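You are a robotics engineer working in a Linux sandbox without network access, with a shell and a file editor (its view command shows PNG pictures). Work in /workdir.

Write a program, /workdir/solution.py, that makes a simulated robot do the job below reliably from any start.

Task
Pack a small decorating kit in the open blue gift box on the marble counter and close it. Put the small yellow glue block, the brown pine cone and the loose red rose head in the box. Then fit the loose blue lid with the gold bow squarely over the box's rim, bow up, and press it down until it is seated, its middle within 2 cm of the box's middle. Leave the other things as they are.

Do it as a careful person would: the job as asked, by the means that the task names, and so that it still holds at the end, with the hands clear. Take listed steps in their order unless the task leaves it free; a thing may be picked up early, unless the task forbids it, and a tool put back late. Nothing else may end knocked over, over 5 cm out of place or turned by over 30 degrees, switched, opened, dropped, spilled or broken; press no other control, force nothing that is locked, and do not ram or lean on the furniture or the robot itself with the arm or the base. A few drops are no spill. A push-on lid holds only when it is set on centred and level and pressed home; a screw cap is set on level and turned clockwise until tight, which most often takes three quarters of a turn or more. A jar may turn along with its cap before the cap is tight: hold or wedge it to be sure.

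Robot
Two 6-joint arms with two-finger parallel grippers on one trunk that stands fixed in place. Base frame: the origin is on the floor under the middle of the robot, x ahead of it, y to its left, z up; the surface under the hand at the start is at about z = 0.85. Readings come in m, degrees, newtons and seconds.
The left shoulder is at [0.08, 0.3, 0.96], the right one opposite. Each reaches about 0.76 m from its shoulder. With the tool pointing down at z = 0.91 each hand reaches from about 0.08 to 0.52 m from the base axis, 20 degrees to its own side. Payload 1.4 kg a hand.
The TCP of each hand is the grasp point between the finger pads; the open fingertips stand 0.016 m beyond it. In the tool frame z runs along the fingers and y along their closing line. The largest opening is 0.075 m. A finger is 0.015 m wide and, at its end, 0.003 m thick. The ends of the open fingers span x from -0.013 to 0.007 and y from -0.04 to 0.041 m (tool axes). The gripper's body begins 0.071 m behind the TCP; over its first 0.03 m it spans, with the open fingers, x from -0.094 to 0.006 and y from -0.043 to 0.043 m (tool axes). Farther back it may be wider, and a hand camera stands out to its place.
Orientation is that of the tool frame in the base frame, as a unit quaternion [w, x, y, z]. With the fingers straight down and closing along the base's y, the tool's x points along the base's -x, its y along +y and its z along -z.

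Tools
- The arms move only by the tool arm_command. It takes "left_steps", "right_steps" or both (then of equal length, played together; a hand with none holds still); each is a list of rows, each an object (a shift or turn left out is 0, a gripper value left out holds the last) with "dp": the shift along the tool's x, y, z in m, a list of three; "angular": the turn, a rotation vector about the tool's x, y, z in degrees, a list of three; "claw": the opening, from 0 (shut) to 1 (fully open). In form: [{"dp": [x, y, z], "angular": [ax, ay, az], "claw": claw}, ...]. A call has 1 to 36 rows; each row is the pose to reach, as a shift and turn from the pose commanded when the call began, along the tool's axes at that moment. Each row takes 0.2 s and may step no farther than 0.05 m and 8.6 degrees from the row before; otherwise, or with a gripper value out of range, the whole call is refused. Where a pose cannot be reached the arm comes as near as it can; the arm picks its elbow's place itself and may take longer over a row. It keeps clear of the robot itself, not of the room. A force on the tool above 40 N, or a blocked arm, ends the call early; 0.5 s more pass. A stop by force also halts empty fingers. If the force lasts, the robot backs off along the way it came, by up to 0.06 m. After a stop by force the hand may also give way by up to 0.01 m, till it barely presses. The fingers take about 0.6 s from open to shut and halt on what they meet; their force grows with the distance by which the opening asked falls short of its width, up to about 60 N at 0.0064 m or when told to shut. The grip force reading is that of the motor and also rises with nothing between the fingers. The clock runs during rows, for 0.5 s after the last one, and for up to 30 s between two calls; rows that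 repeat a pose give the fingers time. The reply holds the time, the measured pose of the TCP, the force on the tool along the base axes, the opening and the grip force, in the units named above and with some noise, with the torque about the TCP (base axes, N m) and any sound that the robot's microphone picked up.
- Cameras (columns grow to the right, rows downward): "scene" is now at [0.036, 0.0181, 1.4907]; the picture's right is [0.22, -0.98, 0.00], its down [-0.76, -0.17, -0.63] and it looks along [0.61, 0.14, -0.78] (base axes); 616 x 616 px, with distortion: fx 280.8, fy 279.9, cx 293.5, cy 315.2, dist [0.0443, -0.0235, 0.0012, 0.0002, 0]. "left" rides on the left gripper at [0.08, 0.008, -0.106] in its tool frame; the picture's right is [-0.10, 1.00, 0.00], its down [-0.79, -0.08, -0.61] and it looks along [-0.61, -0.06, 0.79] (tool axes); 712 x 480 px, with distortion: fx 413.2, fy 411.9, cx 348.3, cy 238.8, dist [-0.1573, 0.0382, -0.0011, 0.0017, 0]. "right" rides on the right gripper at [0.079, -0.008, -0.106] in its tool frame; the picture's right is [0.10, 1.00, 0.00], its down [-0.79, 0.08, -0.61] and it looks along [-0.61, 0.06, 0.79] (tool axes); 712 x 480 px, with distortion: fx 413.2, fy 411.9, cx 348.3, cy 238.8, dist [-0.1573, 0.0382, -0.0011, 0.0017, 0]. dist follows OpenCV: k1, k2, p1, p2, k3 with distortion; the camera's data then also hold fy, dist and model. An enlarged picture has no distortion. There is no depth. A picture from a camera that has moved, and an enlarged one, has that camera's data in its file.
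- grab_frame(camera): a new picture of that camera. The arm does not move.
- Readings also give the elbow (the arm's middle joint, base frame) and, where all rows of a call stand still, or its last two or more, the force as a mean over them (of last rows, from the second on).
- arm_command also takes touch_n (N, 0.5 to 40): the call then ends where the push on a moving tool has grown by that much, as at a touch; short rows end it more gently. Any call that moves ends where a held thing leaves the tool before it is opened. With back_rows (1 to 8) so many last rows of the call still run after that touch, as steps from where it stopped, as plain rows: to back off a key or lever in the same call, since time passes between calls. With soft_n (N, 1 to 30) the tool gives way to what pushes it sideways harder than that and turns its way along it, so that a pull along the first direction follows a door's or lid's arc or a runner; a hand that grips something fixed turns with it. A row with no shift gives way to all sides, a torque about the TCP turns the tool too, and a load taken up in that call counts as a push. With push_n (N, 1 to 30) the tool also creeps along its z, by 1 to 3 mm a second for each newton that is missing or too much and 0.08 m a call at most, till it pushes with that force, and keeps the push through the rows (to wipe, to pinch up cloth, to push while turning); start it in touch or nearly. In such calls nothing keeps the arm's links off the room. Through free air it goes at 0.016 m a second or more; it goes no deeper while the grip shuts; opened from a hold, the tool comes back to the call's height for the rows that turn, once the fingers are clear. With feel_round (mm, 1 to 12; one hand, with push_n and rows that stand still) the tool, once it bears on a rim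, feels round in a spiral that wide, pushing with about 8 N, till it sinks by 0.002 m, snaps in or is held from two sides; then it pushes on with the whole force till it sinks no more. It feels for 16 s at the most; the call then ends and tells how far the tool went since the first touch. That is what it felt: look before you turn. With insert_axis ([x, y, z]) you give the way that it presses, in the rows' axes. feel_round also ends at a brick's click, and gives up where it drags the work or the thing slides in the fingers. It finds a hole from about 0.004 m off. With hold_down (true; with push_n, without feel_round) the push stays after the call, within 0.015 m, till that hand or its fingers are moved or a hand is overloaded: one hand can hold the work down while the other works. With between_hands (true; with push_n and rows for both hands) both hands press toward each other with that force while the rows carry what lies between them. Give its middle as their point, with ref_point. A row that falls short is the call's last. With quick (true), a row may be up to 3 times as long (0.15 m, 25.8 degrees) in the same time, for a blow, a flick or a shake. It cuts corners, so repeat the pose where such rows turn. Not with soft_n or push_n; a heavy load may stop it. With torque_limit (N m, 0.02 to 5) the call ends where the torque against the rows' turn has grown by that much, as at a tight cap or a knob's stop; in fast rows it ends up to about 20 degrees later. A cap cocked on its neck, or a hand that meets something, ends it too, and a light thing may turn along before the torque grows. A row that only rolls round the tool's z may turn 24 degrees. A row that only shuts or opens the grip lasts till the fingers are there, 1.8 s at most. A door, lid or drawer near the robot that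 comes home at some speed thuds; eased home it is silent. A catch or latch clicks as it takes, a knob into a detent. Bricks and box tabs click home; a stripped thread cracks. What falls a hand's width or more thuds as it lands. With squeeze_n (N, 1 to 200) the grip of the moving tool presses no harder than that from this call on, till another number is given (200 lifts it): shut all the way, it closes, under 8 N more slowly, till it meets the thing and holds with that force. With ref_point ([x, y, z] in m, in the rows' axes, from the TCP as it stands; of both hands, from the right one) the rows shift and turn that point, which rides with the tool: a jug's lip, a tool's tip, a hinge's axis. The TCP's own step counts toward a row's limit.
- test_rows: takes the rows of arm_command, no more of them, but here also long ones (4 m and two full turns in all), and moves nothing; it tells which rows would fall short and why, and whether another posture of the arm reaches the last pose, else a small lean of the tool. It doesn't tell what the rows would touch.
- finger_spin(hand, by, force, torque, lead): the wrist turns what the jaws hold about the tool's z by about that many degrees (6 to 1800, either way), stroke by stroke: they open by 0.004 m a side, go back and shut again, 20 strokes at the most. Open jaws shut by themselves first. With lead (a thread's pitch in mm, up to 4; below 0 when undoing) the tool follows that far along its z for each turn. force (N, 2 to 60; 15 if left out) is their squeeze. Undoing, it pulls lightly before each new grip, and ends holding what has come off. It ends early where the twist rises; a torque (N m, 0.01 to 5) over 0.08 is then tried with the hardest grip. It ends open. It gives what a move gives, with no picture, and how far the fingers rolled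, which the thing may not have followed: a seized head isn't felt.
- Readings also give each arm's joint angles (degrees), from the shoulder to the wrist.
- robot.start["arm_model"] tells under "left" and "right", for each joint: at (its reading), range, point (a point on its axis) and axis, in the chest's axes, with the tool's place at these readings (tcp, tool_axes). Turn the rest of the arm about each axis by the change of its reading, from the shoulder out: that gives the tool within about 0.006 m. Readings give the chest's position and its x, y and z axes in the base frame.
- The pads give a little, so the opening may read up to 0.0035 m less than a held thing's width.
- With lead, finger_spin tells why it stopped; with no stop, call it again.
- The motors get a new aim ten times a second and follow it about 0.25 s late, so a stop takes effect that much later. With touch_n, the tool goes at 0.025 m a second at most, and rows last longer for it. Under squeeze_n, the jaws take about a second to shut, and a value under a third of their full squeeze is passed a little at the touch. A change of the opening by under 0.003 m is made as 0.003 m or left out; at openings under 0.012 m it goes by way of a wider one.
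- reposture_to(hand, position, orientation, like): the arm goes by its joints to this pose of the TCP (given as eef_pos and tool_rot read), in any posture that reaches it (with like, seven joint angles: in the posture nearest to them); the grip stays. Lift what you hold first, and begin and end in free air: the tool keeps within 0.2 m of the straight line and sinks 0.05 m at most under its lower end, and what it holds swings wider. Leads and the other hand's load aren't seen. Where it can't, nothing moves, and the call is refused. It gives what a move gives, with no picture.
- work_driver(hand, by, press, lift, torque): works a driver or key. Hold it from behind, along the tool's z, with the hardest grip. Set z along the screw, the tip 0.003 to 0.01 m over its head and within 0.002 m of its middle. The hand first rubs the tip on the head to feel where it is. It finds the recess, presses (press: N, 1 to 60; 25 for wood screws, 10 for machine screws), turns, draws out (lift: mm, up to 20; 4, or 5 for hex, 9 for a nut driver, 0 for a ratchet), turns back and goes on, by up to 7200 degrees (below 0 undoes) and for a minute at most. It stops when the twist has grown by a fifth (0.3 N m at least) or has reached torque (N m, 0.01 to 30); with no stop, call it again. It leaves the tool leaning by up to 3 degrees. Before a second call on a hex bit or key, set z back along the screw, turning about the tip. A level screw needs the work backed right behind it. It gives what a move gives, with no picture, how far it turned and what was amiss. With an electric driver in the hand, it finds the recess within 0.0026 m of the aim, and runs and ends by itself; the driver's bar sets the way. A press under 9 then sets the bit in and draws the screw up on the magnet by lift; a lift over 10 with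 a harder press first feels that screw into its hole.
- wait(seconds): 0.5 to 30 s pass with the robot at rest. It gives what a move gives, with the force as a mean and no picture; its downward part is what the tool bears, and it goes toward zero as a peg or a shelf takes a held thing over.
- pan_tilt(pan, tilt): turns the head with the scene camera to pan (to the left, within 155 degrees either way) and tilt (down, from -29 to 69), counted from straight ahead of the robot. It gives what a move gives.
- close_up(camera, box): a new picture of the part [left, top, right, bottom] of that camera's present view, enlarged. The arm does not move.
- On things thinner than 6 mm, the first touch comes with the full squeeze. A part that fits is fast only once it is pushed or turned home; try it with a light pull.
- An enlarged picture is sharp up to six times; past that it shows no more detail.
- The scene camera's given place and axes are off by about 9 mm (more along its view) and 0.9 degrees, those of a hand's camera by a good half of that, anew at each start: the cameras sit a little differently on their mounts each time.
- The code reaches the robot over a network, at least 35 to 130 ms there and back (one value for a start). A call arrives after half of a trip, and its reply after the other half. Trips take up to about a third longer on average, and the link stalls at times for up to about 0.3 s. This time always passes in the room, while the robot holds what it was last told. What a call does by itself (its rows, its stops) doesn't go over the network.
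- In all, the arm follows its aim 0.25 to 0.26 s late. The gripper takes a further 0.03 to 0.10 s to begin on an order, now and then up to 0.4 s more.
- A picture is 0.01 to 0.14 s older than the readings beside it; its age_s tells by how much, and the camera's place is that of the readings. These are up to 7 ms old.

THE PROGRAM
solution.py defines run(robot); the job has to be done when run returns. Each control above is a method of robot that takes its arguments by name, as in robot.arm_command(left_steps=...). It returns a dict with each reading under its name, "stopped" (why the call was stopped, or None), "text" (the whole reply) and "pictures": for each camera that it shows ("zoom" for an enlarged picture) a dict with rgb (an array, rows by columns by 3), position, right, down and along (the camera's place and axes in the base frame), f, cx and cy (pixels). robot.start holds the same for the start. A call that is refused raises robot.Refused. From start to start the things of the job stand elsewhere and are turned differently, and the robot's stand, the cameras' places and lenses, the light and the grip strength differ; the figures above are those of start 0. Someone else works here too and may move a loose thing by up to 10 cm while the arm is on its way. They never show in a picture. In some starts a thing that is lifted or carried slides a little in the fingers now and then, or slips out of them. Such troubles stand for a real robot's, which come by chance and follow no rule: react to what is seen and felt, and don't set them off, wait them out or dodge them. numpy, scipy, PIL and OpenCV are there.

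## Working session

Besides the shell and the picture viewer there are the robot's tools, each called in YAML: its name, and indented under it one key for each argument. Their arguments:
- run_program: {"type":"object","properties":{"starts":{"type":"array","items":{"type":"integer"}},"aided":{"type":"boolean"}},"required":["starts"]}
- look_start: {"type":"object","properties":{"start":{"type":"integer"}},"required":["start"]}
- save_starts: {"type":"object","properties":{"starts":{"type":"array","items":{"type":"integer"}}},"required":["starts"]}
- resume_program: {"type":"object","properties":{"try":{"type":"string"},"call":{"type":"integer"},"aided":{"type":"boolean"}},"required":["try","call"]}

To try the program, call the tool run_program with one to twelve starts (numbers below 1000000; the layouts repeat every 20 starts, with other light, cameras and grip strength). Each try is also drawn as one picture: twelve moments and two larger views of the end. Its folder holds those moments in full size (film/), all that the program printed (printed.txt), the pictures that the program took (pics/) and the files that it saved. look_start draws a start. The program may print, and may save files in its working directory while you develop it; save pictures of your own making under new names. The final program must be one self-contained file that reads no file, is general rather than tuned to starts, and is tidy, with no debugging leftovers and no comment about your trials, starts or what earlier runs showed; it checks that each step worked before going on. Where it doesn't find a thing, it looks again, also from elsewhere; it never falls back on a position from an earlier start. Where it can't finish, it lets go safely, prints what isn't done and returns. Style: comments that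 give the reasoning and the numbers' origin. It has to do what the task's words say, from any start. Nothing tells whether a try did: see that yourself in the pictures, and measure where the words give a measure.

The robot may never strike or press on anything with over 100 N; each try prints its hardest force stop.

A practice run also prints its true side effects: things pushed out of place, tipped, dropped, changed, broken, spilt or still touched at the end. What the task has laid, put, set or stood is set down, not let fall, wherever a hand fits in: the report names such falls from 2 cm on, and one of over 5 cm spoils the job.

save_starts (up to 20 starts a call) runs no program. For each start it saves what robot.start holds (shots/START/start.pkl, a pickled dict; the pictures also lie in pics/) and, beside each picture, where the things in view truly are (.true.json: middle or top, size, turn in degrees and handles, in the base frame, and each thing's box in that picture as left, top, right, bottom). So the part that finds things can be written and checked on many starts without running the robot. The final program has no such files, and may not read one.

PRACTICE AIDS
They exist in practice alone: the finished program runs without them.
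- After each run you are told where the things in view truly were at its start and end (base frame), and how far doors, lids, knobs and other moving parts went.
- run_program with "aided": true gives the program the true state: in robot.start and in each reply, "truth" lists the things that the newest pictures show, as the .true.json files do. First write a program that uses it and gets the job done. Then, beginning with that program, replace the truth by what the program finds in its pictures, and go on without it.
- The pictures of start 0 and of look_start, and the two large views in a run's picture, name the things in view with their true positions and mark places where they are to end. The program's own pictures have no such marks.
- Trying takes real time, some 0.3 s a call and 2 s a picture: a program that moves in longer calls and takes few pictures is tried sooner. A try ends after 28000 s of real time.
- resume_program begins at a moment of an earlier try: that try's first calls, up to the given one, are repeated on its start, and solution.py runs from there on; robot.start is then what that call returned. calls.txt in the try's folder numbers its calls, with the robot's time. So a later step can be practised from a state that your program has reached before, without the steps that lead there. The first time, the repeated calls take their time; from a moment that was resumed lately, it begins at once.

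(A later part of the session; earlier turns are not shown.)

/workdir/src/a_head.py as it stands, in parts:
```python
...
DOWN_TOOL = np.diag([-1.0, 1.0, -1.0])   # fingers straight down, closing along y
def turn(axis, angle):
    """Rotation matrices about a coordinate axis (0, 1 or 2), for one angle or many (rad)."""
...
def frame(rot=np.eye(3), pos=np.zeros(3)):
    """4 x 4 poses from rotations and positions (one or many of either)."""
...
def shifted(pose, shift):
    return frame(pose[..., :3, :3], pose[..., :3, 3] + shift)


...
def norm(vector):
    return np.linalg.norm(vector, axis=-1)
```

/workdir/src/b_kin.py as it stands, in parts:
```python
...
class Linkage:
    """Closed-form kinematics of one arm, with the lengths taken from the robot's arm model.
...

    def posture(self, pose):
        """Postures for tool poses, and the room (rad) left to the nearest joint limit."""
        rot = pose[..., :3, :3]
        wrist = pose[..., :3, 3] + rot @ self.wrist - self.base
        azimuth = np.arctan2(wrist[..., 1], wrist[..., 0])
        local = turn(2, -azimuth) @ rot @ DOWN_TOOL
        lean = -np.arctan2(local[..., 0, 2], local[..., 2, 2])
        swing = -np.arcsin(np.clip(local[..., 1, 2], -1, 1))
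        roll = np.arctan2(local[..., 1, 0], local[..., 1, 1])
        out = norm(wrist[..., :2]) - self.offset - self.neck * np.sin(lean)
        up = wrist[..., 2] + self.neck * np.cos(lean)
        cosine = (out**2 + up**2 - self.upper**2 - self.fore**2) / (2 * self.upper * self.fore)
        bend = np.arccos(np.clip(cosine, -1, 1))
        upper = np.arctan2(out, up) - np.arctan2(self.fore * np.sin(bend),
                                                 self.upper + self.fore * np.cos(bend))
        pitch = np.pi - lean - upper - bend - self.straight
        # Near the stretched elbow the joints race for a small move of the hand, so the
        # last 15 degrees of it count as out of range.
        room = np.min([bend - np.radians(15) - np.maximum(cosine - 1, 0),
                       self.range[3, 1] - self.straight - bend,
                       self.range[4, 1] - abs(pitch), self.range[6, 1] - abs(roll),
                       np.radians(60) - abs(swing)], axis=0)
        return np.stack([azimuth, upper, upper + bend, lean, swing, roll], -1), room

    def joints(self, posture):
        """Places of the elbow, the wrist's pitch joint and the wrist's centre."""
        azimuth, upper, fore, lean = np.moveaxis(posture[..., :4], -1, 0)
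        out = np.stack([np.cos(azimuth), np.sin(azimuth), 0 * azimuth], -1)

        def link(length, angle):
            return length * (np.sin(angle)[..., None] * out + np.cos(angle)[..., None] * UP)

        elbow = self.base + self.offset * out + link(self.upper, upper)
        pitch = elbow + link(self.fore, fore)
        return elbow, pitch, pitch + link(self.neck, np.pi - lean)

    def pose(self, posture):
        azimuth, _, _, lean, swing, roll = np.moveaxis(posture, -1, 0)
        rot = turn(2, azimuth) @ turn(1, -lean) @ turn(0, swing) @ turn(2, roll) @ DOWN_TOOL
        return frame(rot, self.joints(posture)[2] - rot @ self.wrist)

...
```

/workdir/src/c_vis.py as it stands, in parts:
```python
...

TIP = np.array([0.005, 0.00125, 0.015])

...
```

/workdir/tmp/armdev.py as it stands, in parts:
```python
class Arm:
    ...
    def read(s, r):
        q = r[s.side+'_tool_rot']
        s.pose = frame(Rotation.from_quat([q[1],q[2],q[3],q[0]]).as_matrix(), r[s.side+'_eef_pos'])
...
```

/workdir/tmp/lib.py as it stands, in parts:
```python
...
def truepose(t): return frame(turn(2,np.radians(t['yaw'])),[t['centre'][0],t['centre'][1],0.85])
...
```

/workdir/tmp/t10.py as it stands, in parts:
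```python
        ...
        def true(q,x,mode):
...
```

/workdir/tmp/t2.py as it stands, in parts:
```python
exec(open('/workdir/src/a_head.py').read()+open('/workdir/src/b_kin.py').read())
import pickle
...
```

```bash
cd /workdir
sed -i 's/TIP = np.array(\[0.005, 0.00125, 0.015\])/TIP = np.array([0.007, 0.00125, 0.014])/' src/c_vis.py
python3 - <<'EOF'
s=open('src/b_kin.py').read()
a=s.index('    def posture('); b=s.index('    def joints(')
s=s[:a]+'''    def posture(self, pose):
        """Postures for tool poses; beyond the reach the elbow's bend comes out negative."""
        rot = pose[..., :3, :3]
        wrist = pose[..., :3, 3] + rot @ self.wrist - self.base
        azimuth = np.arctan2(wrist[..., 1], wrist[..., 0])
        local = turn(2, -azimuth) @ rot @ DOWN_TOOL
        lean = -np.arctan2(local[..., 0, 2], local[..., 2, 2])
        swing = -np.arcsin(np.clip(local[..., 1, 2], -1, 1))
        roll = np.arctan2(local[..., 1, 0], local[..., 1, 1])
        out = norm(wrist[..., :2]) - self.offset - self.neck * np.sin(lean)
        up = wrist[..., 2] + self.neck * np.cos(lean)
        cosine = (out**2 + up**2 - self.upper**2 - self.fore**2) / (2 * self.upper * self.fore)
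        bend = np.arccos(np.clip(cosine, -1, 1))
        upper = np.arctan2(out, up) - np.arctan2(self.fore * np.sin(bend),
                                                 self.upper + self.fore * np.cos(bend))
        bend = bend - np.arccosh(np.maximum(cosine, 1))
        return np.stack([azimuth, upper, upper + bend, lean, swing, roll], -1)

    def room(self, posture):
        """How far (m) the tool may stray before the arm is stretched or a joint at its end."""
        _, upper, fore, lean, swing, roll = np.moveaxis(posture, -1, 0)
        bend = fore - upper
        reach = np.sign(bend) * (self.upper + self.fore) * (1 - np.cos(bend / 2))
        pitch = np.pi - lean - fore - self.straight
        # The swing stays 15 degrees short of its end, where two joints of the wrist line up.
        spare = np.min([self.range[3, 1] - self.straight - bend, self.range[4, 1] - abs(pitch),
                        self.range[6, 1] - abs(roll),
                        self.range[5, 1] - np.radians(105) - abs(swing)], axis=0)
        return np.minimum(reach, 0.15 * spare)

'''+s[b:]
open('src/b_kin.py','w').write(s)
EOF
cat > tmp/t11.py <<'EOF'
exec(open('/workdir/tmp/lib.py').read())
SKEW=np.radians(9)
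for s in range(20):
    if s==3: continue
    st=pickle.load(open(f'/workdir/shots/{s}/start.pkl','rb')); tr={t['name']:t for t in json.load(open(f'/workdir/shots/{s}/pics/000_scene.true.json'))['things']}
    lid=truepose(tr['box lid'])@frame(turn(2,np.pi/2)); box=truepose(tr['gift box'])
    al=np.radians(np.arange(-20,61,5.))
    def G(base,yaw,z,beta=0): return shifted(base@frame(turn(2,yaw-np.pi/2+SKEW)@turn(0,beta)@turn(1,-al)@DOWN_TOOL,[0,0,0.047]),[0,0,z])
    L=Linkage(st,'left'); R=Linkage(st,'right')
    pick=np.max([L.room(L.posture(G(lid,y,0))) for y in (0,np.pi)],0)
    pick2=np.max([L.room(L.posture(G(lid,y+d,0,b))) for y in (0,np.pi) for d in np.radians([-20,0,20]) for b in (0,)],0)
    place=lambda A:np.max([np.minimum(*[A.room(A.posture(G(box,y,z))) for z in(0.07,0.115)]) for y in np.arange(4)*np.pi/2],0)
    def rng(x): 
        ok=np.degrees(al[x>0.008]).round().astype(int); return '%12s'%(f'{ok.min()}..{ok.max()}' if len(ok) else 'none(%d)'%(x.max()*1000))
    print('%2d'%s,'pick',rng(pick),'pick+-20',rng(pick2),'placeL',rng(place(L)),'placeR',rng(place(R)),'r lid %.2f box L %.2f R %.2f'%(norm((lid[:3,3]-L.base)[:2]),norm((box[:3,3]-L.base)[:2]),norm((box[:3,3]-R.base)[:2])))
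EOF
python3 tmp/t11.py
```

```text
 0 pick       -5..60 pick+-20      -10..60 placeL       20..60 placeR       25..60 r lid 0.42 box L 0.46 R 0.50
 1 pick      -20..60 pick+-20      -20..60 placeL       35..60 placeR       30..60 r lid 0.44 box L 0.51 R 0.50
 2 pick       25..60 pick+-20       20..60 placeL       35..60 placeR       40..60 r lid 0.54 box L 0.51 R 0.53
 4 pick      -20..60 pick+-20      -20..60 placeL       25..60 placeR       40..60 r lid 0.42 box L 0.48 R 0.56
 5 pick      -20..55 pick+-20      -20..60 placeL       45..60 placeR       50..60 r lid 0.41 box L 0.56 R 0.59
 6 pick       15..60 pick+-20       15..60 placeL       15..60 placeR       45..60 r lid 0.51 box L 0.44 R 0.56
 7 pick   none(-108) pick+-20      -20..60 placeL       40..60 placeR       45..60 r lid 0.56 box L 0.54 R 0.54
 8 pick        0..60 pick+-20       -5..60 placeL       60..60 placeR       50..60 r lid 0.43 box L 0.60 R 0.60
 9 pick      -20..60 pick+-20      -20..60 placeL       60..60 placeR       35..60 r lid 0.41 box L 0.62 R 0.55
10 pick       30..60 pick+-20       25..60 placeL       40..60 placeR       35..60 r lid 0.54 box L 0.55 R 0.52
11 pick      -20..55 pick+-20      -20..60 placeL       15..60 placeR       50..60 r lid 0.37 box L 0.42 R 0.58
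12 pick       40..60 pick+-20       35..60 placeL       40..60 placeR       45..60 r lid 0.58 box L 0.55 R 0.58
13 pick       20..60 pick+-20       20..60 placeL       35..60 placeR       25..60 r lid 0.54 box L 0.53 R 0.49
14 pick      -20..60 pick+-20      -20..60 placeL     none(-7) placeR       35..60 r lid 0.43 box L 0.63 R 0.54
15 pick       20..60 pick+-20       20..60 placeL    none(-40) placeR       55..60 r lid 0.53 box L 0.67 R 0.62
16 pick       10..60 pick+-20       10..60 placeL       40..60 placeR       40..60 r lid 0.48 box L 0.53 R 0.55
17 pick       35..60 pick+-20       35..60 placeL    none(-49) placeR       55..60 r lid 0.60 box L 0.68 R 0.63
18 pick        0..60 pick+-20        0..60 placeL       40..60 placeR       25..60 r lid 0.43 box L 0.55 R 0.48
19 pick        0..60 pick+-20        0..60 placeL       50..60 placeR       40..60 r lid 0.45 box L 0.60 R 0.57
```

```bash
cd /workdir && ls -la . src tmp runs && cat src/a_head.py src/b_kin.py
```

```text
.:
total 10688
drwxr-xr-x  8 agent agent    4096 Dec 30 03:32 .
drwxr-xr-x 22 root  root     4096 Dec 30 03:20 ..
-rw-r--r--  1 agent agent 3535306 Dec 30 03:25 m0.png
-rw-r--r--  1 agent agent 3365558 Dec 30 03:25 m12.png
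-rw-r--r--  1 agent agent  561213 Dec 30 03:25 m18.png
-rw-r--r--  1 agent agent 3400752 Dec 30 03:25 m6.png
-rw-r--r--  1 agent agent     642 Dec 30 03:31 mont.py
drwxr-xr-x  2 agent agent    4096 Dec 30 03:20 pics
drwxr-xr-x  7 agent agent    4096 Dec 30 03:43 runs
drwxr-xr-x 21 agent agent    4096 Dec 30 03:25 shots
-rw-r--r--  1 agent agent   25082 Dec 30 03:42 solution.py
drwxr-xr-x  2 agent agent    4096 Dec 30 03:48 src
drwxr-xr-x  3 agent agent    4096 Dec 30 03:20 start0
drwxr-xr-x  2 agent agent    4096 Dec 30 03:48 tmp

runs:
total 28
drwxr-xr-x 7 agent agent 4096 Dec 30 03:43 .
drwxr-xr-x 8 agent agent 4096 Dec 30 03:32 ..
drwxr-xr-x 4 agent agent 4096 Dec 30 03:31 002_start0
drwxr-xr-x 4 agent agent 4096 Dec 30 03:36 003_start0
drwxr-xr-x 4 agent agent 4096 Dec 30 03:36 003_start10
drwxr-xr-x 4 agent agent 4096 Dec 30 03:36 003_start17
drwxr-xr-x 4 agent agent 4096 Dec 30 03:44 004_start0

src:
total 40
drwxr-xr-x 2 agent agent  4096 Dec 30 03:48 .
drwxr-xr-x 8 agent agent  4096 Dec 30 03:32 ..
-rw-r--r-- 1 agent agent  2074 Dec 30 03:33 a_head.py
-rw-r--r-- 1 agent agent  4446 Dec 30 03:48 b_kin.py
-rw-r--r-- 1 agent agent 12660 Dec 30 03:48 c_vis.py
-rw-r--r-- 1 agent agent   799 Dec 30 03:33 dev_log.py

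tmp:
total 2160
drwxr-xr-x 2 agent agent    4096 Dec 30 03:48 .
drwxr-xr-x 8 agent agent    4096 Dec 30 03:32 ..
-rw-r--r-- 1 agent agent    3642 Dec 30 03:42 armdev.py
-rw-r--r-- 1 agent agent    3890 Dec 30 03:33 collect.py
-rw-r--r-- 1 agent agent    1969 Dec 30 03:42 exp.py
-rw-r--r-- 1 agent agent  184279 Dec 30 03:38 fits.pkl
-rw-r--r-- 1 agent agent    2936 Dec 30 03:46 lib.py
-rw-r--r-- 1 agent agent 1957287 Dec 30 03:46 m.png
-rw-r--r-- 1 agent agent     619 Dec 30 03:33 t1.py
-rw-r--r-- 1 agent agent    1960 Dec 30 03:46 t10.py
-rw-r--r-- 1 agent agent    1276 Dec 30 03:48 t11.py
-rw-r--r-- 1 agent agent     842 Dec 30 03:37 t2.py
-rw-r--r-- 1 agent agent     747 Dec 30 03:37 t3.py
-rw-r--r-- 1 agent agent    2645 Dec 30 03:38 t4.py
-rw-r--r-- 1 agent agent    2203 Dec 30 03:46 t5.py
-rw-r--r-- 1 agent agent     967 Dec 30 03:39 t6.py
-rw-r--r-- 1 agent agent     991 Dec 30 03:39 t7.py
-rw-r--r-- 1 agent agent    2096 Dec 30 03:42 t8.py
-rw-r--r-- 1 agent agent     455 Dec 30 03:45 t9.py
import cv2
import numpy as np
from scipy.optimize import least_squares
from scipy.spatial.transform import Rotation

UP = np.array([0.0, 0.0, 1.0])
DOWN_TOOL = np.diag([-1.0, 1.0, -1.0])   # fingers straight down, closing along y


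def turn(axis, angle):
    """Rotation matrices about a coordinate axis (0, 1 or 2), for one angle or many (rad)."""
    angle = np.asarray(angle, float)
    i, j = (axis + 1) % 3, (axis + 2) % 3
    out = np.zeros(angle.shape + (3, 3))
    out[..., axis, axis] = 1.0
    out[..., i, i] = out[..., j, j] = np.cos(angle)
    out[..., j, i] = np.sin(angle)
    out[..., i, j] = -np.sin(angle)
    return out


def frame(rot=np.eye(3), pos=np.zeros(3)):
    """4 x 4 poses from rotations and positions (one or many of either)."""
    rot, pos = np.asarray(rot, float), np.asarray(pos, float)
    out = np.zeros(np.broadcast_shapes(rot.shape[:-2], pos.shape[:-1]) + (4, 4))
    out[..., :3, :3] = rot
    out[..., :3, 3] = pos
    out[..., 3, 3] = 1.0
    return out


def inverse(pose):
    rot = np.swapaxes(pose[..., :3, :3], -1, -2)
    return frame(rot, -(rot @ pose[..., :3, 3:])[..., 0])


def carry(pose, points):
    """Points (n x 3) of a pose's own frame, in the outer frame; for one pose or many."""
    return np.asarray(points) @ np.swapaxes(pose[..., :3, :3], -1, -2) + pose[..., None, :3, 3]


def shifted(pose, shift):
    return frame(pose[..., :3, :3], pose[..., :3, 3] + shift)


def rot_of(vector):
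    return Rotation.from_rotvec(vector).as_matrix()


def vector_of(rot):
    return Rotation.from_matrix(rot).as_rotvec()


def nudged(pose, step):
    """The pose shifted by step[:3] and turned about its own origin by step[3:] (outer axes)."""
    return frame(rot_of(step[3:]) @ pose[:3, :3], pose[:3, 3] + step[:3])


def difference(goal, pose):
    """The step for which nudged(pose, step) is the goal."""
    return np.r_[goal[:3, 3] - pose[:3, 3], vector_of(goal[:3, :3] @ pose[:3, :3].T)]


def yaw_of(pose):
    return np.arctan2(pose[1, 0], pose[0, 0])


def norm(vector):
    return np.linalg.norm(vector, axis=-1)


# ---------------------------------------------------------------- arm geometry

class Linkage:
    """Closed-form kinematics of one arm, with the lengths taken from the robot's arm model.

    The arm is a turntable, three parallel pitch joints and a two-joint wrist. A posture is
    (azimuth, upper arm from upright, forearm from upright, lean of the hand outward from
    straight down, sideways swing of the hand, roll), in radians.
    """

    def __init__(self, start, side):
        model = start["arm_model"][side]
        point, axis = np.array(model["point"]), np.array(model["axis"])
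        at, self.range = np.radians(model["at"]), np.radians(model["range"])
        self.base = np.array(start["chest position"]) + [point[0, 0], point[0, 1], point[1, 2]]
        self.offset = norm(point[1, :2] - point[0, :2])
        self.upper, self.fore = norm(point[3] - point[1]), norm(point[4] - point[3])
        bend = np.arccos((point[3] - point[1]) @ (point[4] - point[3]) / self.upper / self.fore)
        self.straight = at[3] - bend              # the elbow's reading when it is stretched
        wrist = point[6] + axis[6] * ((point[5] - point[6]) @ axis[6])
        self.neck = norm(wrist - point[4])
        self.wrist = np.array(model["tool_axes"]) @ (wrist - model["tcp"]) * [1, 0, 1]

    def posture(self, pose):
        """Postures for tool poses; beyond the reach the elbow's bend comes out negative."""
        rot = pose[..., :3, :3]
        wrist = pose[..., :3, 3] + rot @ self.wrist - self.base
        azimuth = np.arctan2(wrist[..., 1], wrist[..., 0])
        local = turn(2, -azimuth) @ rot @ DOWN_TOOL
        lean = -np.arctan2(local[..., 0, 2], local[..., 2, 2])
        swing = -np.arcsin(np.clip(local[..., 1, 2], -1, 1))
        roll = np.arctan2(local[..., 1, 0], local[..., 1, 1])
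        out = norm(wrist[..., :2]) - self.offset - self.neck * np.sin(lean)
        up = wrist[..., 2] + self.neck * np.cos(lean)
        cosine = (out**2 + up**2 - self.upper**2 - self.fore**2) / (2 * self.upper * self.fore)
        bend = np.arccos(np.clip(cosine, -1, 1))
        upper = np.arctan2(out, up) - np.arctan2(self.fore * np.sin(bend),
                                                 self.upper + self.fore * np.cos(bend))
        bend = bend - np.arccosh(np.maximum(cosine, 1))
        return np.stack([azimuth, upper, upper + bend, lean, swing, roll], -1)

    def room(self, posture):
        """How far (m) the tool may stray before the arm is stretched or a joint at its end."""
        _, upper, fore, lean, swing, roll = np.moveaxis(posture, -1, 0)
        bend = fore - upper
        reach = np.sign(bend) * (self.upper + self.fore) * (1 - np.cos(bend / 2))
        pitch = np.pi - lean - fore - self.straight
        # The swing stays 15 degrees short of its end, where two joints of the wrist line up.
        spare = np.min([self.range[3, 1] - self.straight - bend, self.range[4, 1] - abs(pitch),
                        self.range[6, 1] - abs(roll),
                        self.range[5, 1] - np.radians(105) - abs(swing)], axis=0)
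        return np.minimum(reach, 0.15 * spare)

    def joints(self, posture):
        """Places of the elbow, the wrist's pitch joint and the wrist's centre."""
        azimuth, upper, fore, lean = np.moveaxis(posture[..., :4], -1, 0)
        out = np.stack([np.cos(azimuth), np.sin(azimuth), 0 * azimuth], -1)

        def link(length, angle):
            return length * (np.sin(angle)[..., None] * out + np.cos(angle)[..., None] * UP)

        elbow = self.base + self.offset * out + link(self.upper, upper)
        pitch = elbow + link(self.fore, fore)
        return elbow, pitch, pitch + link(self.neck, np.pi - lean)

    def pose(self, posture):
        azimuth, _, _, lean, swing, roll = np.moveaxis(posture, -1, 0)
        rot = turn(2, azimuth) @ turn(1, -lean) @ turn(0, swing) @ turn(2, roll) @ DOWN_TOOL
        return frame(rot, self.joints(posture)[2] - rot @ self.wrist)

    def aim(self, point, lean, swing, roll):
        """Tool poses at a point, with the wrist's angles counted from the arm's own plane."""
        local = turn(1, -np.asarray(lean)) @ turn(0, swing) @ turn(2, roll) @ DOWN_TOOL
        away = np.asarray(point, float) - self.base
        aside = (local @ self.wrist)[..., 1]
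        azimuth = np.arctan2(away[..., 1], away[..., 0]) + np.arcsin(aside / norm(away[..., :2]))
        return frame(turn(2, azimuth) @ local, point)
```

```bash
cd /workdir && cat src/c_vis.py src/dev_log.py tmp/armdev.py tmp/lib.py
```

```text
# ---------------------------------------------------------------- pictures

TABLE = 0.85
BOX_HALF, BOX_WALL, BOX_HIGH = 0.0654, 0.00135, 0.0966
LID_HALF, LID_HIGH, RIBBON_HALF = 0.0695, 0.0296, 0.0091
SIDES = np.array([[1.0, 0, 0], [0, 1, 0], [-1, 0, 0], [0, -1, 0]])


class View:
    """A picture with its lens; `pose` is the camera's (x right, y down, z along)."""

    def __init__(self, picture, pose=None):
        self.rgb = np.asarray(picture["rgb"], np.float32)[..., :3]
        self.focal = np.array([picture["f"], picture.get("fy", picture["f"])])
        self.centre = np.array([picture["cx"], picture["cy"]])
        self.lens = np.array(picture.get("dist", np.zeros(5)), float)
        self.told = camera_pose(picture)
        self.pose = self.told if pose is None else pose
        red, green, blue = np.moveaxis(cv2.GaussianBlur(self.rgb, (0, 0), 0.8), -1, 0)
        self.cool = blue - red
        self.blue = np.clip(((blue - red) / (blue + red + 20) - 0.02) / 0.12, 0, 1)
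        self.hidden = np.zeros(red.shape, np.float32)

    def project(self, points, pose=None):
        """Pixels of points; those behind or far beside the camera land outside the picture."""
        pose = self.pose if pose is None else pose
        local = (np.asarray(points) - pose[:3, 3]) @ pose[:3, :3]
        x, y = np.moveaxis(local[..., :2] / np.maximum(local[..., 2:], 1e-3), -1, 0)
        k1, k2, p1, p2 = self.lens[:4]
        r2 = np.minimum(x * x + y * y, 3.0)
        gain = 1 + k1 * r2 + k2 * r2 * r2
        bent = np.stack([x * gain + 2 * p1 * x * y + p2 * (r2 + 2 * x * x),
                         y * gain + p1 * (r2 + 2 * y * y) + 2 * p2 * x * y], -1)
        return bent * self.focal + self.centre

    def rays(self, pixels):
        """Unit directions through pixels (n x 2)."""
        matrix = np.array([[self.focal[0], 0, self.centre[0]],
                           [0, self.focal[1], self.centre[1]], [0, 0, 1]])
        flat = cv2.undistortPointsIter(np.reshape(pixels, (-1, 1, 2)).astype(float), matrix,
                                       self.lens, None, None, (3, 30, 1e-8))[:, 0]
        rays = np.c_[flat, np.ones(len(flat))] @ self.pose[:3, :3].T
        return rays / norm(rays)[:, None]

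    def on_level(self, pixels, height):
        """Where the rays through pixels meet a level plane."""
        rays, eye = self.rays(pixels), self.pose[:3, 3]
        return eye + rays * ((height - eye[2]) / np.minimum(rays[:, 2], -1e-3))[:, None]

    def sample(self, layer, pixels, outside=0.0):
        pixels = np.asarray(pixels, np.float32)
        flat = pixels.reshape(-1, 2)
        padded = np.resize(flat, (-(-len(flat) // 4096), 4096, 2))   # OpenCV limits a map's sides
        values = cv2.remap(layer, padded, None, cv2.INTER_LINEAR,
                           borderMode=cv2.BORDER_CONSTANT, borderValue=outside)
        return values.ravel()[:len(flat)].reshape(pixels.shape[:-1])


def camera_pose(picture):
    axes = np.stack([picture["right"], picture["down"], picture["along"]], 1)
    return frame(Rotation.from_matrix(axes).as_matrix(), picture["position"])


def along(first, last, inward, count):
    """Samples of a straight edge: rows of point, direction and way to the blue side."""
    points = first + np.linspace(0.05, 0.95, count)[:, None] * (last - first)
    return np.c_[points, np.tile(np.r_[(last - first) / norm(last - first), inward], (count, 1))]


def box_edges(eye):
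    """The edges of the open box where its blue ends, seen from an eye in the box's frame.

    A far wall shows only its thin blue rim; it is marked by having no blue side.
    """
    facing = SIDES @ eye > BOX_HALF
    rows, top = [], BOX_HIGH * UP
    for k, out in enumerate(SIDES):
        side = SIDES[(k + 1) % 4]
        if facing[k]:
            half = BOX_HALF - BOX_WALL
            rows.append(along(half * (out - side) + top, half * (out + side) + top, out - UP, 30))
            rows.append(along(BOX_HALF * (out - side), BOX_HALF * (out + side), UP, 16))
        else:
            half = BOX_HALF - BOX_RIM
            rows.append(along(half * (out - side) + top, half * (out + side) + top, 0 * out, 30))
        if facing[k] != facing[(k + 1) % 4]:
            corner = (BOX_HALF - BOX_CORNER) * (out + side)
            rows.append(along(corner, corner + top, -(out + side), 18))
    return np.concatenate(rows)


def lid_edges(eye):
    """The same for the lid. Its ribbon runs along its x; its top and corners are bevelled."""
    facing = SIDES @ eye > LID_HALF
    rows, core = [], LID_HALF - LID_BEVEL
    for k, out in enumerate(SIDES):
        side = SIDES[(k + 1) % 4]
        if facing[k]:
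            middle, inward = LID_HALF * out, UP
        elif (eye - core * out - LID_HIGH * UP) @ (out + UP) > 0:
            middle, inward = LID_HALF * out + (LID_HIGH - LID_BEVEL) * UP, UP - out
        else:
            middle, inward = core * out + LID_HIGH * UP, -out
        edge = along(middle - core * side, middle + core * side, inward, 30)
        rows.append(edge[abs(edge[:, 1]) > RIBBON_HALF + 0.003])
        if facing[k] != facing[(k + 1) % 4]:
            near, far = (out, side) if facing[k] else (side, out)
            if (eye - LID_HALF * near - core * far) @ (near + far) > 0:
                near, far = far, near
            corner = LID_HALF * near + (LID_HALF - LID_CORNER) * far
            rows.append(along(corner, corner + (LID_HIGH - LID_BEVEL) * UP, -(out + side), 6))
    if eye[2] > 2 * LID_HIGH:
        for end in SIDES[::2]:
            for out in SIDES[1::2]:
                start = RIBBON_HALF * out + RIBBON_TOP * UP
                rows.append(along(start + 0.02 * end, start + core * end, out, 8))
    return np.concatenate(rows)


BOX_RIM, BOX_CORNER = 0.0001, 0.0002
LID_BEVEL, LID_CORNER = 0.0016, 0.0044
RIBBON_TOP = 0.0303


def outline(view, edges, pose):
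    """Model edges in a view: points of the model, pixels, normals toward the blue, thin marks."""
    rows = edges(carry(inverse(pose), [view.pose[:3, 3]])[0])
    points = rows[:, :3]
    pixels, ahead, inward = (view.project(carry(pose, points + 0.001 * step))
                             for step in (0, rows[:, 3:6], rows[:, 6:]))
    normals = (ahead - pixels)[:, ::-1] * [1, -1]
    normals /= norm(normals)[:, None] + 1e-9
    normals[np.sum(normals * (inward - pixels), 1) < 0] *= -1
    return points, pixels, normals, ~rows[:, 6:].any(1)


def match_edges(view, edges, pose, reach):
    """Looks up to `reach` pixels to either side of each model edge for the end of the blue.

    Gives the model points that found it, the pixels where, the normals, and how many were in view.
    """
    model = outline(view, edges, pose)
    seen = view.sample(view.hidden, model[1], 1.0) < 0.1
    points, pixels, normals, thin = (part[seen] for part in model)
    if not len(points):
        return points, pixels, normals, 0
    steps = np.arange(-reach - 4.5, reach + 4.6, 0.5)
    track = pixels[:, None] + steps[:, None] * normals[:, None]
    cool = sum(view.sample(view.cool, track + side * normals[:, None, ::-1] * [1, -1], np.nan)
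               for side in (-1.5, 0, 1.5)) / 3
    ridge = cool[:, 8:-8] - (cool[:, :-16] + cool[:, 16:]) / 2
    answer = np.nan_to_num(np.where(thin[:, None], ridge, cool[:, 10:-6] - cool[:, 6:-10]))
    answer[view.sample(view.hidden, track[:, 8:-8], 1.0) > 0.1] = 0
    steps = steps[8:-8]
    best = np.argmax((answer * (1 - 0.4 * (steps / reach) ** 2))[:, 1:-1], 1) + 1
    before, peak, after = (answer[np.arange(len(best)), best + k] for k in (-1, 0, 1))
    good = (peak > 8) & (peak >= np.maximum(before, after))
    offset = steps[best] + 0.25 * (before - after) / np.minimum(before - 2 * peak + after, -1e-6)
    found = pixels + offset[:, None] * normals
    return points[good], found[good], normals[good], len(points)


def jacobian(function, size, step=1e-5):
    value = function(np.zeros(size))
    return value, np.stack([(function(step * unit) - value) / step for unit in np.eye(size)], -1)


def slide(view, edges, pose, reach):
    """A rough fit: slides and rolls the model's outline over the picture by up to `reach` pixels."""
    points, pixels, normals, thin = outline(view, edges, pose)
    points, pixels, normals = points[~thin], pixels[~thin], normals[~thin]
    free = 1 - view.hidden
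    shifts = np.stack(np.meshgrid(*[np.linspace(-reach, reach, 41)] * 2), -1).reshape(-1, 1, 2)
    gap, middle = (1 + reach / 20) * normals[::2], pixels.mean(0)
    best, goal = -np.inf, pixels
    for roll in np.radians([0, -3, 3, -6, 6]):
        rolled = (pixels - middle) @ turn(2, roll)[:2, :2].T + middle
        at = rolled[::2] + shifts
        score = (view.sample(view.blue, at + gap) - view.sample(view.blue, at - gap))
        score = (score * view.sample(free, at)).sum(1)
        if score.max() > best:
            best, goal = score.max(), rolled + shifts[score.argmax()]
    step = least_squares(lambda x: np.r_[(view.project(carry(nudged(pose, x), points)) - goal)
                                         .ravel() / 20, x[:3] / 0.01, x[3:] / 0.02], np.zeros(6)).x
    return nudged(pose, step)


class Fit:
    """A model's pose refined on the edges in a view.

    `share` is the part of the edges in view that the picture bears out, `count` their number,
    `weight` the information matrix of the pose (for nudged steps).
    """

    def __init__(self, view, edges, pose, reach=12, spread=(0.01, 0.05)):
        guess, prior = pose, np.repeat(spread, 3) ** -2.0
        self.pose, self.share, self.count, self.weight = pose, 0.0, 0, np.zeros((6, 6))
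        for reach in (reach, reach * 0.7, reach * 0.5, max(reach / 3, 3), 3, 2, 2):
            points, found, normals, total = match_edges(view, edges, pose, reach)
            if len(points) < 12:
                return
            for _ in range(4):
                miss, slope = jacobian(lambda x: np.sum(
                    (view.project(carry(nudged(pose, x), points)) - found) * normals, 1), 6)
                trust = 1 / (1 + (3 * miss / reach) ** 2) / max(reach / 3, 1) ** 2
                weight = slope.T @ (slope * trust[:, None])
                pose = nudged(pose, -np.linalg.solve(
                    weight + np.diag(prior), slope.T @ (trust * miss) + prior * difference(pose, guess)))
        self.pose, self.weight = pose, weight
        self.count = int(np.sum(abs(miss) < 1))
        self.share = self.count / total


TIP = np.array([0.007, 0.00125, 0.014])


def find_tip(view, tool, sign, width):
    """The pixel of one fingertip, or None where something dark behind it spoils its outline."""
    tip, root = view.project(carry(tool, [[TIP[0], sign * (width / 2 + TIP[1]), TIP[2]],
                                          [0.0, sign * (width / 2 + 0.004), -0.035]]))
    light = cv2.GaussianBlur(view.rgb.mean(2) + 3 * np.maximum(view.cool + 5, 0), (0, 0), 0.8)
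    (u, v), (left, top) = np.round(root).astype(int), np.round(tip).astype(int) - 50
    dark = np.percentile(light[v - 15:v + 15, u - 15:u + 15], 70)
    back = min(np.median(light[top:top + 40, left + 20:left + 80]), 3 * dark)
    mask = np.zeros(light.shape, np.uint8)
    window = np.s_[top:, min(left, u - 20):max(left + 100, u + 20)]
    mask[window] = light[window] < (dark + back) / 2
    labels = cv2.connectedComponents(cv2.morphologyEx(mask, cv2.MORPH_OPEN, np.ones((5, 5))))[1]
    if not labels[v, u] or back < 1.5 * dark:
        return None
    rows, columns = np.nonzero(labels == labels[v, u])
    rows_down = rows - rows.min()
    widths = np.array([np.sum(rows_down == k) for k in (5, 15, 30)])
    if np.any(abs(widths - [12.5, 21.5, 33.5]) > [3, 4, 6]):
        return None
    return np.array([columns[rows_down < 8].mean(), rows.min()])


# Sections of a finger: z, least x, thickness.
FINGER = np.array([[0.016, -0.008, 0.003], [0.0, -0.015, 0.006], [-0.02, -0.028, 0.012],
                   [-0.04, -0.046, 0.018], [-0.055, -0.09, 0.023], [-0.075, -0.094, 0.023]])


def hide_gripper(view, tool, width):
    """Marks the part of a view that a gripper covers."""
    mask = np.zeros(view.hidden.shape, np.uint8)
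    pieces = [[[x, y, z] for x in (-0.094, 0.006) for y in (-0.06, 0, 0.06) for z in (-0.062, -0.1)]]
    for sign in (-1, 1):
        for k in range(len(FINGER) - 1):
            pieces.append([[x, sign * (width / 2 + y), z] for z, least, thick in FINGER[k:k + 2]
                           for x in (least, 0.006) for y in (0, thick)])
    for piece in pieces:
        cv2.fillConvexPoly(mask, cv2.convexHull(view.project(carry(tool, piece)).astype(np.int32)), 1)
    view.hidden = np.maximum(view.hidden, cv2.dilate(mask, np.ones((9, 9))))


# ---- development logger
import pickle as _pk
class Logged:
    def __init__(self, robot):
        self._r = robot; self.Refused = robot.Refused; self.start = robot.start
        self.log = [("start", {}, self._slim(robot.start))]; self.n = 0
    def _slim(self, r):
        r = dict(r); r["pictures"] = {k: {a: b for a, b in p.items() if a != "rgb"} for k, p in r.get("pictures", {}).items()}
        return r
    def __getattr__(self, name):
        def call(**kw):
            r = getattr(self._r, name)(**kw)
            self.n += 1
            self.log.append((name, kw, self._slim(r)))
            return r
        return call
    def note(self, key, value):
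        self.log[-1][2].setdefault("notes", {})[key] = value
    def save(self):
        _pk.dump(self.log, open("log.pkl", "wb"))

class Arm:
    def __init__(s, robot, side):
        s.robot, s.side = robot, side
        s.link = Linkage(robot.start, side)
        s.read(robot.start); s.cmd = s.pose.copy()
        p = robot.start['pictures'][side]
        s.eye = inverse(s.pose) @ frame(np.stack([p['right'], p['down'], p['along']], 1), p['position'])
    def read(s, r):
        q = r[s.side+'_tool_rot']
        s.pose = frame(Rotation.from_quat([q[1],q[2],q[3],q[0]]).as_matrix(), r[s.side+'_eef_pos'])
    def rows(s, poses, claw=None, **kw):
        for k in range(0, len(poses), 36):
            part = poses[k:k+36]
            rows = []
            for T in part:
                d = inverse(s.cmd) @ T
                row = {'dp': d[:3,3].tolist(), 'angular': np.degrees(vector_of(d[:3,:3])).tolist()}
                if claw is not None: row['claw'] = claw
                rows.append(row)
            r = s.robot.arm_command(**{s.side+'_steps': rows}, **kw)
            s.read(r); s.cmd = part[-1]
            if r['stopped'] or 'reach' in r['text']:
                print('STOP', r['stopped'], [l for l in r['text'].split('\n') if 'reach' in l]); s.cmd = s.pose.copy()
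        s.robot.note('cmd', (s.side, s.cmd))
        return r
    def line(s, T, **kw):
        d = difference(T, s.cmd); n = int(max(norm(d[:3])/0.025, norm(d[3:])/0.1))+1
        return s.rows([nudged(s.cmd, d*(i+1)/n) for i in range(n)], **kw)
    def joint(s, T):
        a, b = s.link.posture(s.cmd)[0], s.link.posture(T)[0]
        for n in range(2, 100):
            P = s.link.pose(a + np.linspace(0,1,n+1)[:,None]*(b-a))
            D = np.array([difference(P[i+1],P[i]) for i in range(n)])
            if norm(D[:,:3]).max()<0.035 and norm(D[:,3:]).max()<0.13: break
        return s.rows(list(P[1:]))


def look(a):
    r=a.robot.grab_frame(camera=a.side); v=View(r['pictures'][a.side]); tool=v.told@inverse(a.eye); a.pose=tool
    if not hasattr(a,'tips'): a.tips={-1:[],1:[]}; a.cal=a.eye; a.width=0.075
    if a.width>0.07:
        for sg in (-1,1):
            t=find_tip(v,tool,sg,0.075)
            if t is not None: a.tips[sg].append(t)
        if a.tips[1] and a.tips[-1]:
            px=np.array([np.median(a.tips[sg],0) for sg in (-1,1)]); P=np.array([[TIP[0],sg*(.0375+TIP[1]),TIP[2]] for sg in (-1,1)])
            x=least_squares(lambda x:np.r_[(v.project(P,nudged(a.eye,x))-px).ravel()/0.5,x[:3]/.003,x[3:]/.005],np.zeros(6)).x
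            a.cal=nudged(a.eye,x); print('cal',a.side,(x[:3]*1000).round(1),np.degrees(x[3:]).round(2))
    v.pose=tool@a.cal; hide_gripper(v,tool,a.width)
    return v
def settle(a,T,n=3,**kw):
    for k in range(n):
        d=difference(T,a.pose); print('  settle',(d[:3]*1000).round(1),np.degrees(d[3:]).round(1))
        if norm(d[:3])<0.001: break
        r=a.rows([nudged(a.cmd,d)]*2,**kw)
    d=difference(T,a.pose); print('  settled',(d[:3]*1000).round(1),np.degrees(d[3:]).round(1))
def zoom(robot,P,w):
    pic=robot.grab_frame(camera='scene')['pictures']['scene']
    u,v=View(pic).project(P)
    return robot.close_up(camera='scene',box=[int(u-w),int(v-w),int(u+w),int(v+w)])
def truepose(t): return frame(turn(2,np.radians(t['yaw'])),[t['centre'][0],t['centre'][1],0.85])
def aimcam(a,eyepos,tgt,rolls):
    best=None; rng=np.random.default_rng(0)
    z=np.array(tgt)-eyepos; z/=norm(z); x=np.cross(z,UP); x/=norm(x)
    for ro in rolls:
        T=frame(np.stack([x,np.cross(z,x),z],1)@turn(2,ro)@turn(0,-0.2),eyepos)@inverse(a.eye)
        po,room=a.link.posture(T)
        if best is None or room>best[0]: best=(room,T,po)
    print('aimcam',best[0],np.degrees(best[2]).round(0),best[1][:3,3].round(3)); return best[1]
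import glob,json,pickle,os,re
from PIL import Image
for f in ('a_head','b_kin','c_vis'): exec(open(f'/workdir/src/{f}.py').read())
np.set_printoptions(suppress=True,linewidth=200,precision=2)
def loadpic(path):
    p=json.load(open(path[:-4]+'.json')); p['rgb']=np.array(Image.open(path).convert('RGB')); return p
def loadrun(d):
    log=pickle.load(open(d+'/log.pkl','rb'))
    files=sorted(glob.glob(d+'/pics/*.png')); files=[f for f in files if not os.path.basename(f).startswith('000')]
    it=iter(files); out=[]; last={}
    for name,kw,r in log:
        for k,v in r.items():
            if k.startswith(('left_','right_')): last[k]=v
        if name in('grab_frame','close_up'):
            out.append(dict(file=next(it),cam=kw['camera'],kind=name,reply=r,state=dict(last),pic=list(r['pictures'].values())[0]))
    return log,out
def getpic(e):
    p=dict(e['pic']); p['rgb']=np.array(Image.open(e['file']).convert('RGB')); return p
def toolpose(r,h):
    q=r[h+'_tool_rot']; return frame(Rotation.from_quat([q[1],q[2],q[3],q[0]]).as_matrix(),r[h+'_eef_pos'])
def truepose(t): return frame(turn(2,np.radians(t['yaw'])),[t['centre'][0],t['centre'][1],0.85])
def draw(view,items,found=None):
    im=view.rgb.astype(np.uint8).copy()
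    for edges,pose in items:
        px=outline(view,edges,pose)[1]
        for p in px: cv2.circle(im,(int(p[0]*16),int(p[1]*16)),18,(255,0,255),-1,cv2.LINE_AA,4)
    return im
def sheet(ims,cols,scale=1,out='/workdir/tmp/m.png'):
    w=max(i.shape[1] for i in ims);h=max(i.shape[0] for i in ims)
    M=np.zeros((h*((len(ims)+cols-1)//cols),w*cols,3),np.uint8)
    for k,i in enumerate(ims): M[k//cols*h:k//cols*h+i.shape[0],k%cols*w:k%cols*w+i.shape[1]]=i
    if scale!=1: M=cv2.resize(M,None,fx=scale,fy=scale,interpolation=cv2.INTER_AREA if scale<1 else cv2.INTER_CUBIC)
    Image.fromarray(M).save(out)

def handviews(run):
    """calibrated hand views of a run: list of (entry, view, tool)"""
    log,pics=loadrun(run); st=log[0][2]; out=[]
    for h in ('left','right'):
        eye=inverse(toolpose(st,h))@camera_pose(st['pictures'][h]); tips={-1:[],1:[]}; V=[]
        for e in pics:
            if e['cam']!=h: continue
            v=View(getpic(e)); tool=v.told@inverse(eye); V.append((e,v,tool))
            if e['kind']=='grab_frame' and e['state'][h+'_width']>0.07:
                v0=v
                for sg in(-1,1):
                    t=find_tip(v,tool,sg,.075)
                    if t is not None: tips[sg].append(t)
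        cal=eye
        if tips[1] and tips[-1]:
            px=np.array([np.median(tips[sg],0) for sg in (-1,1)]); P=np.array([[TIP[0],sg*(.0375+TIP[1]),TIP[2]] for sg in (-1,1)])
            cal=nudged(eye,least_squares(lambda x:np.r_[(v0.project(P,nudged(eye,x))-px).ravel()/0.5,x[:3]/.003,x[3:]/.005],np.zeros(6)).x)
        for e,v,tool in V:
            v.pose=tool@cal; hide_gripper(v,tool,e['state'][h+'_width']); out.append((e,v,tool))
    return out
```

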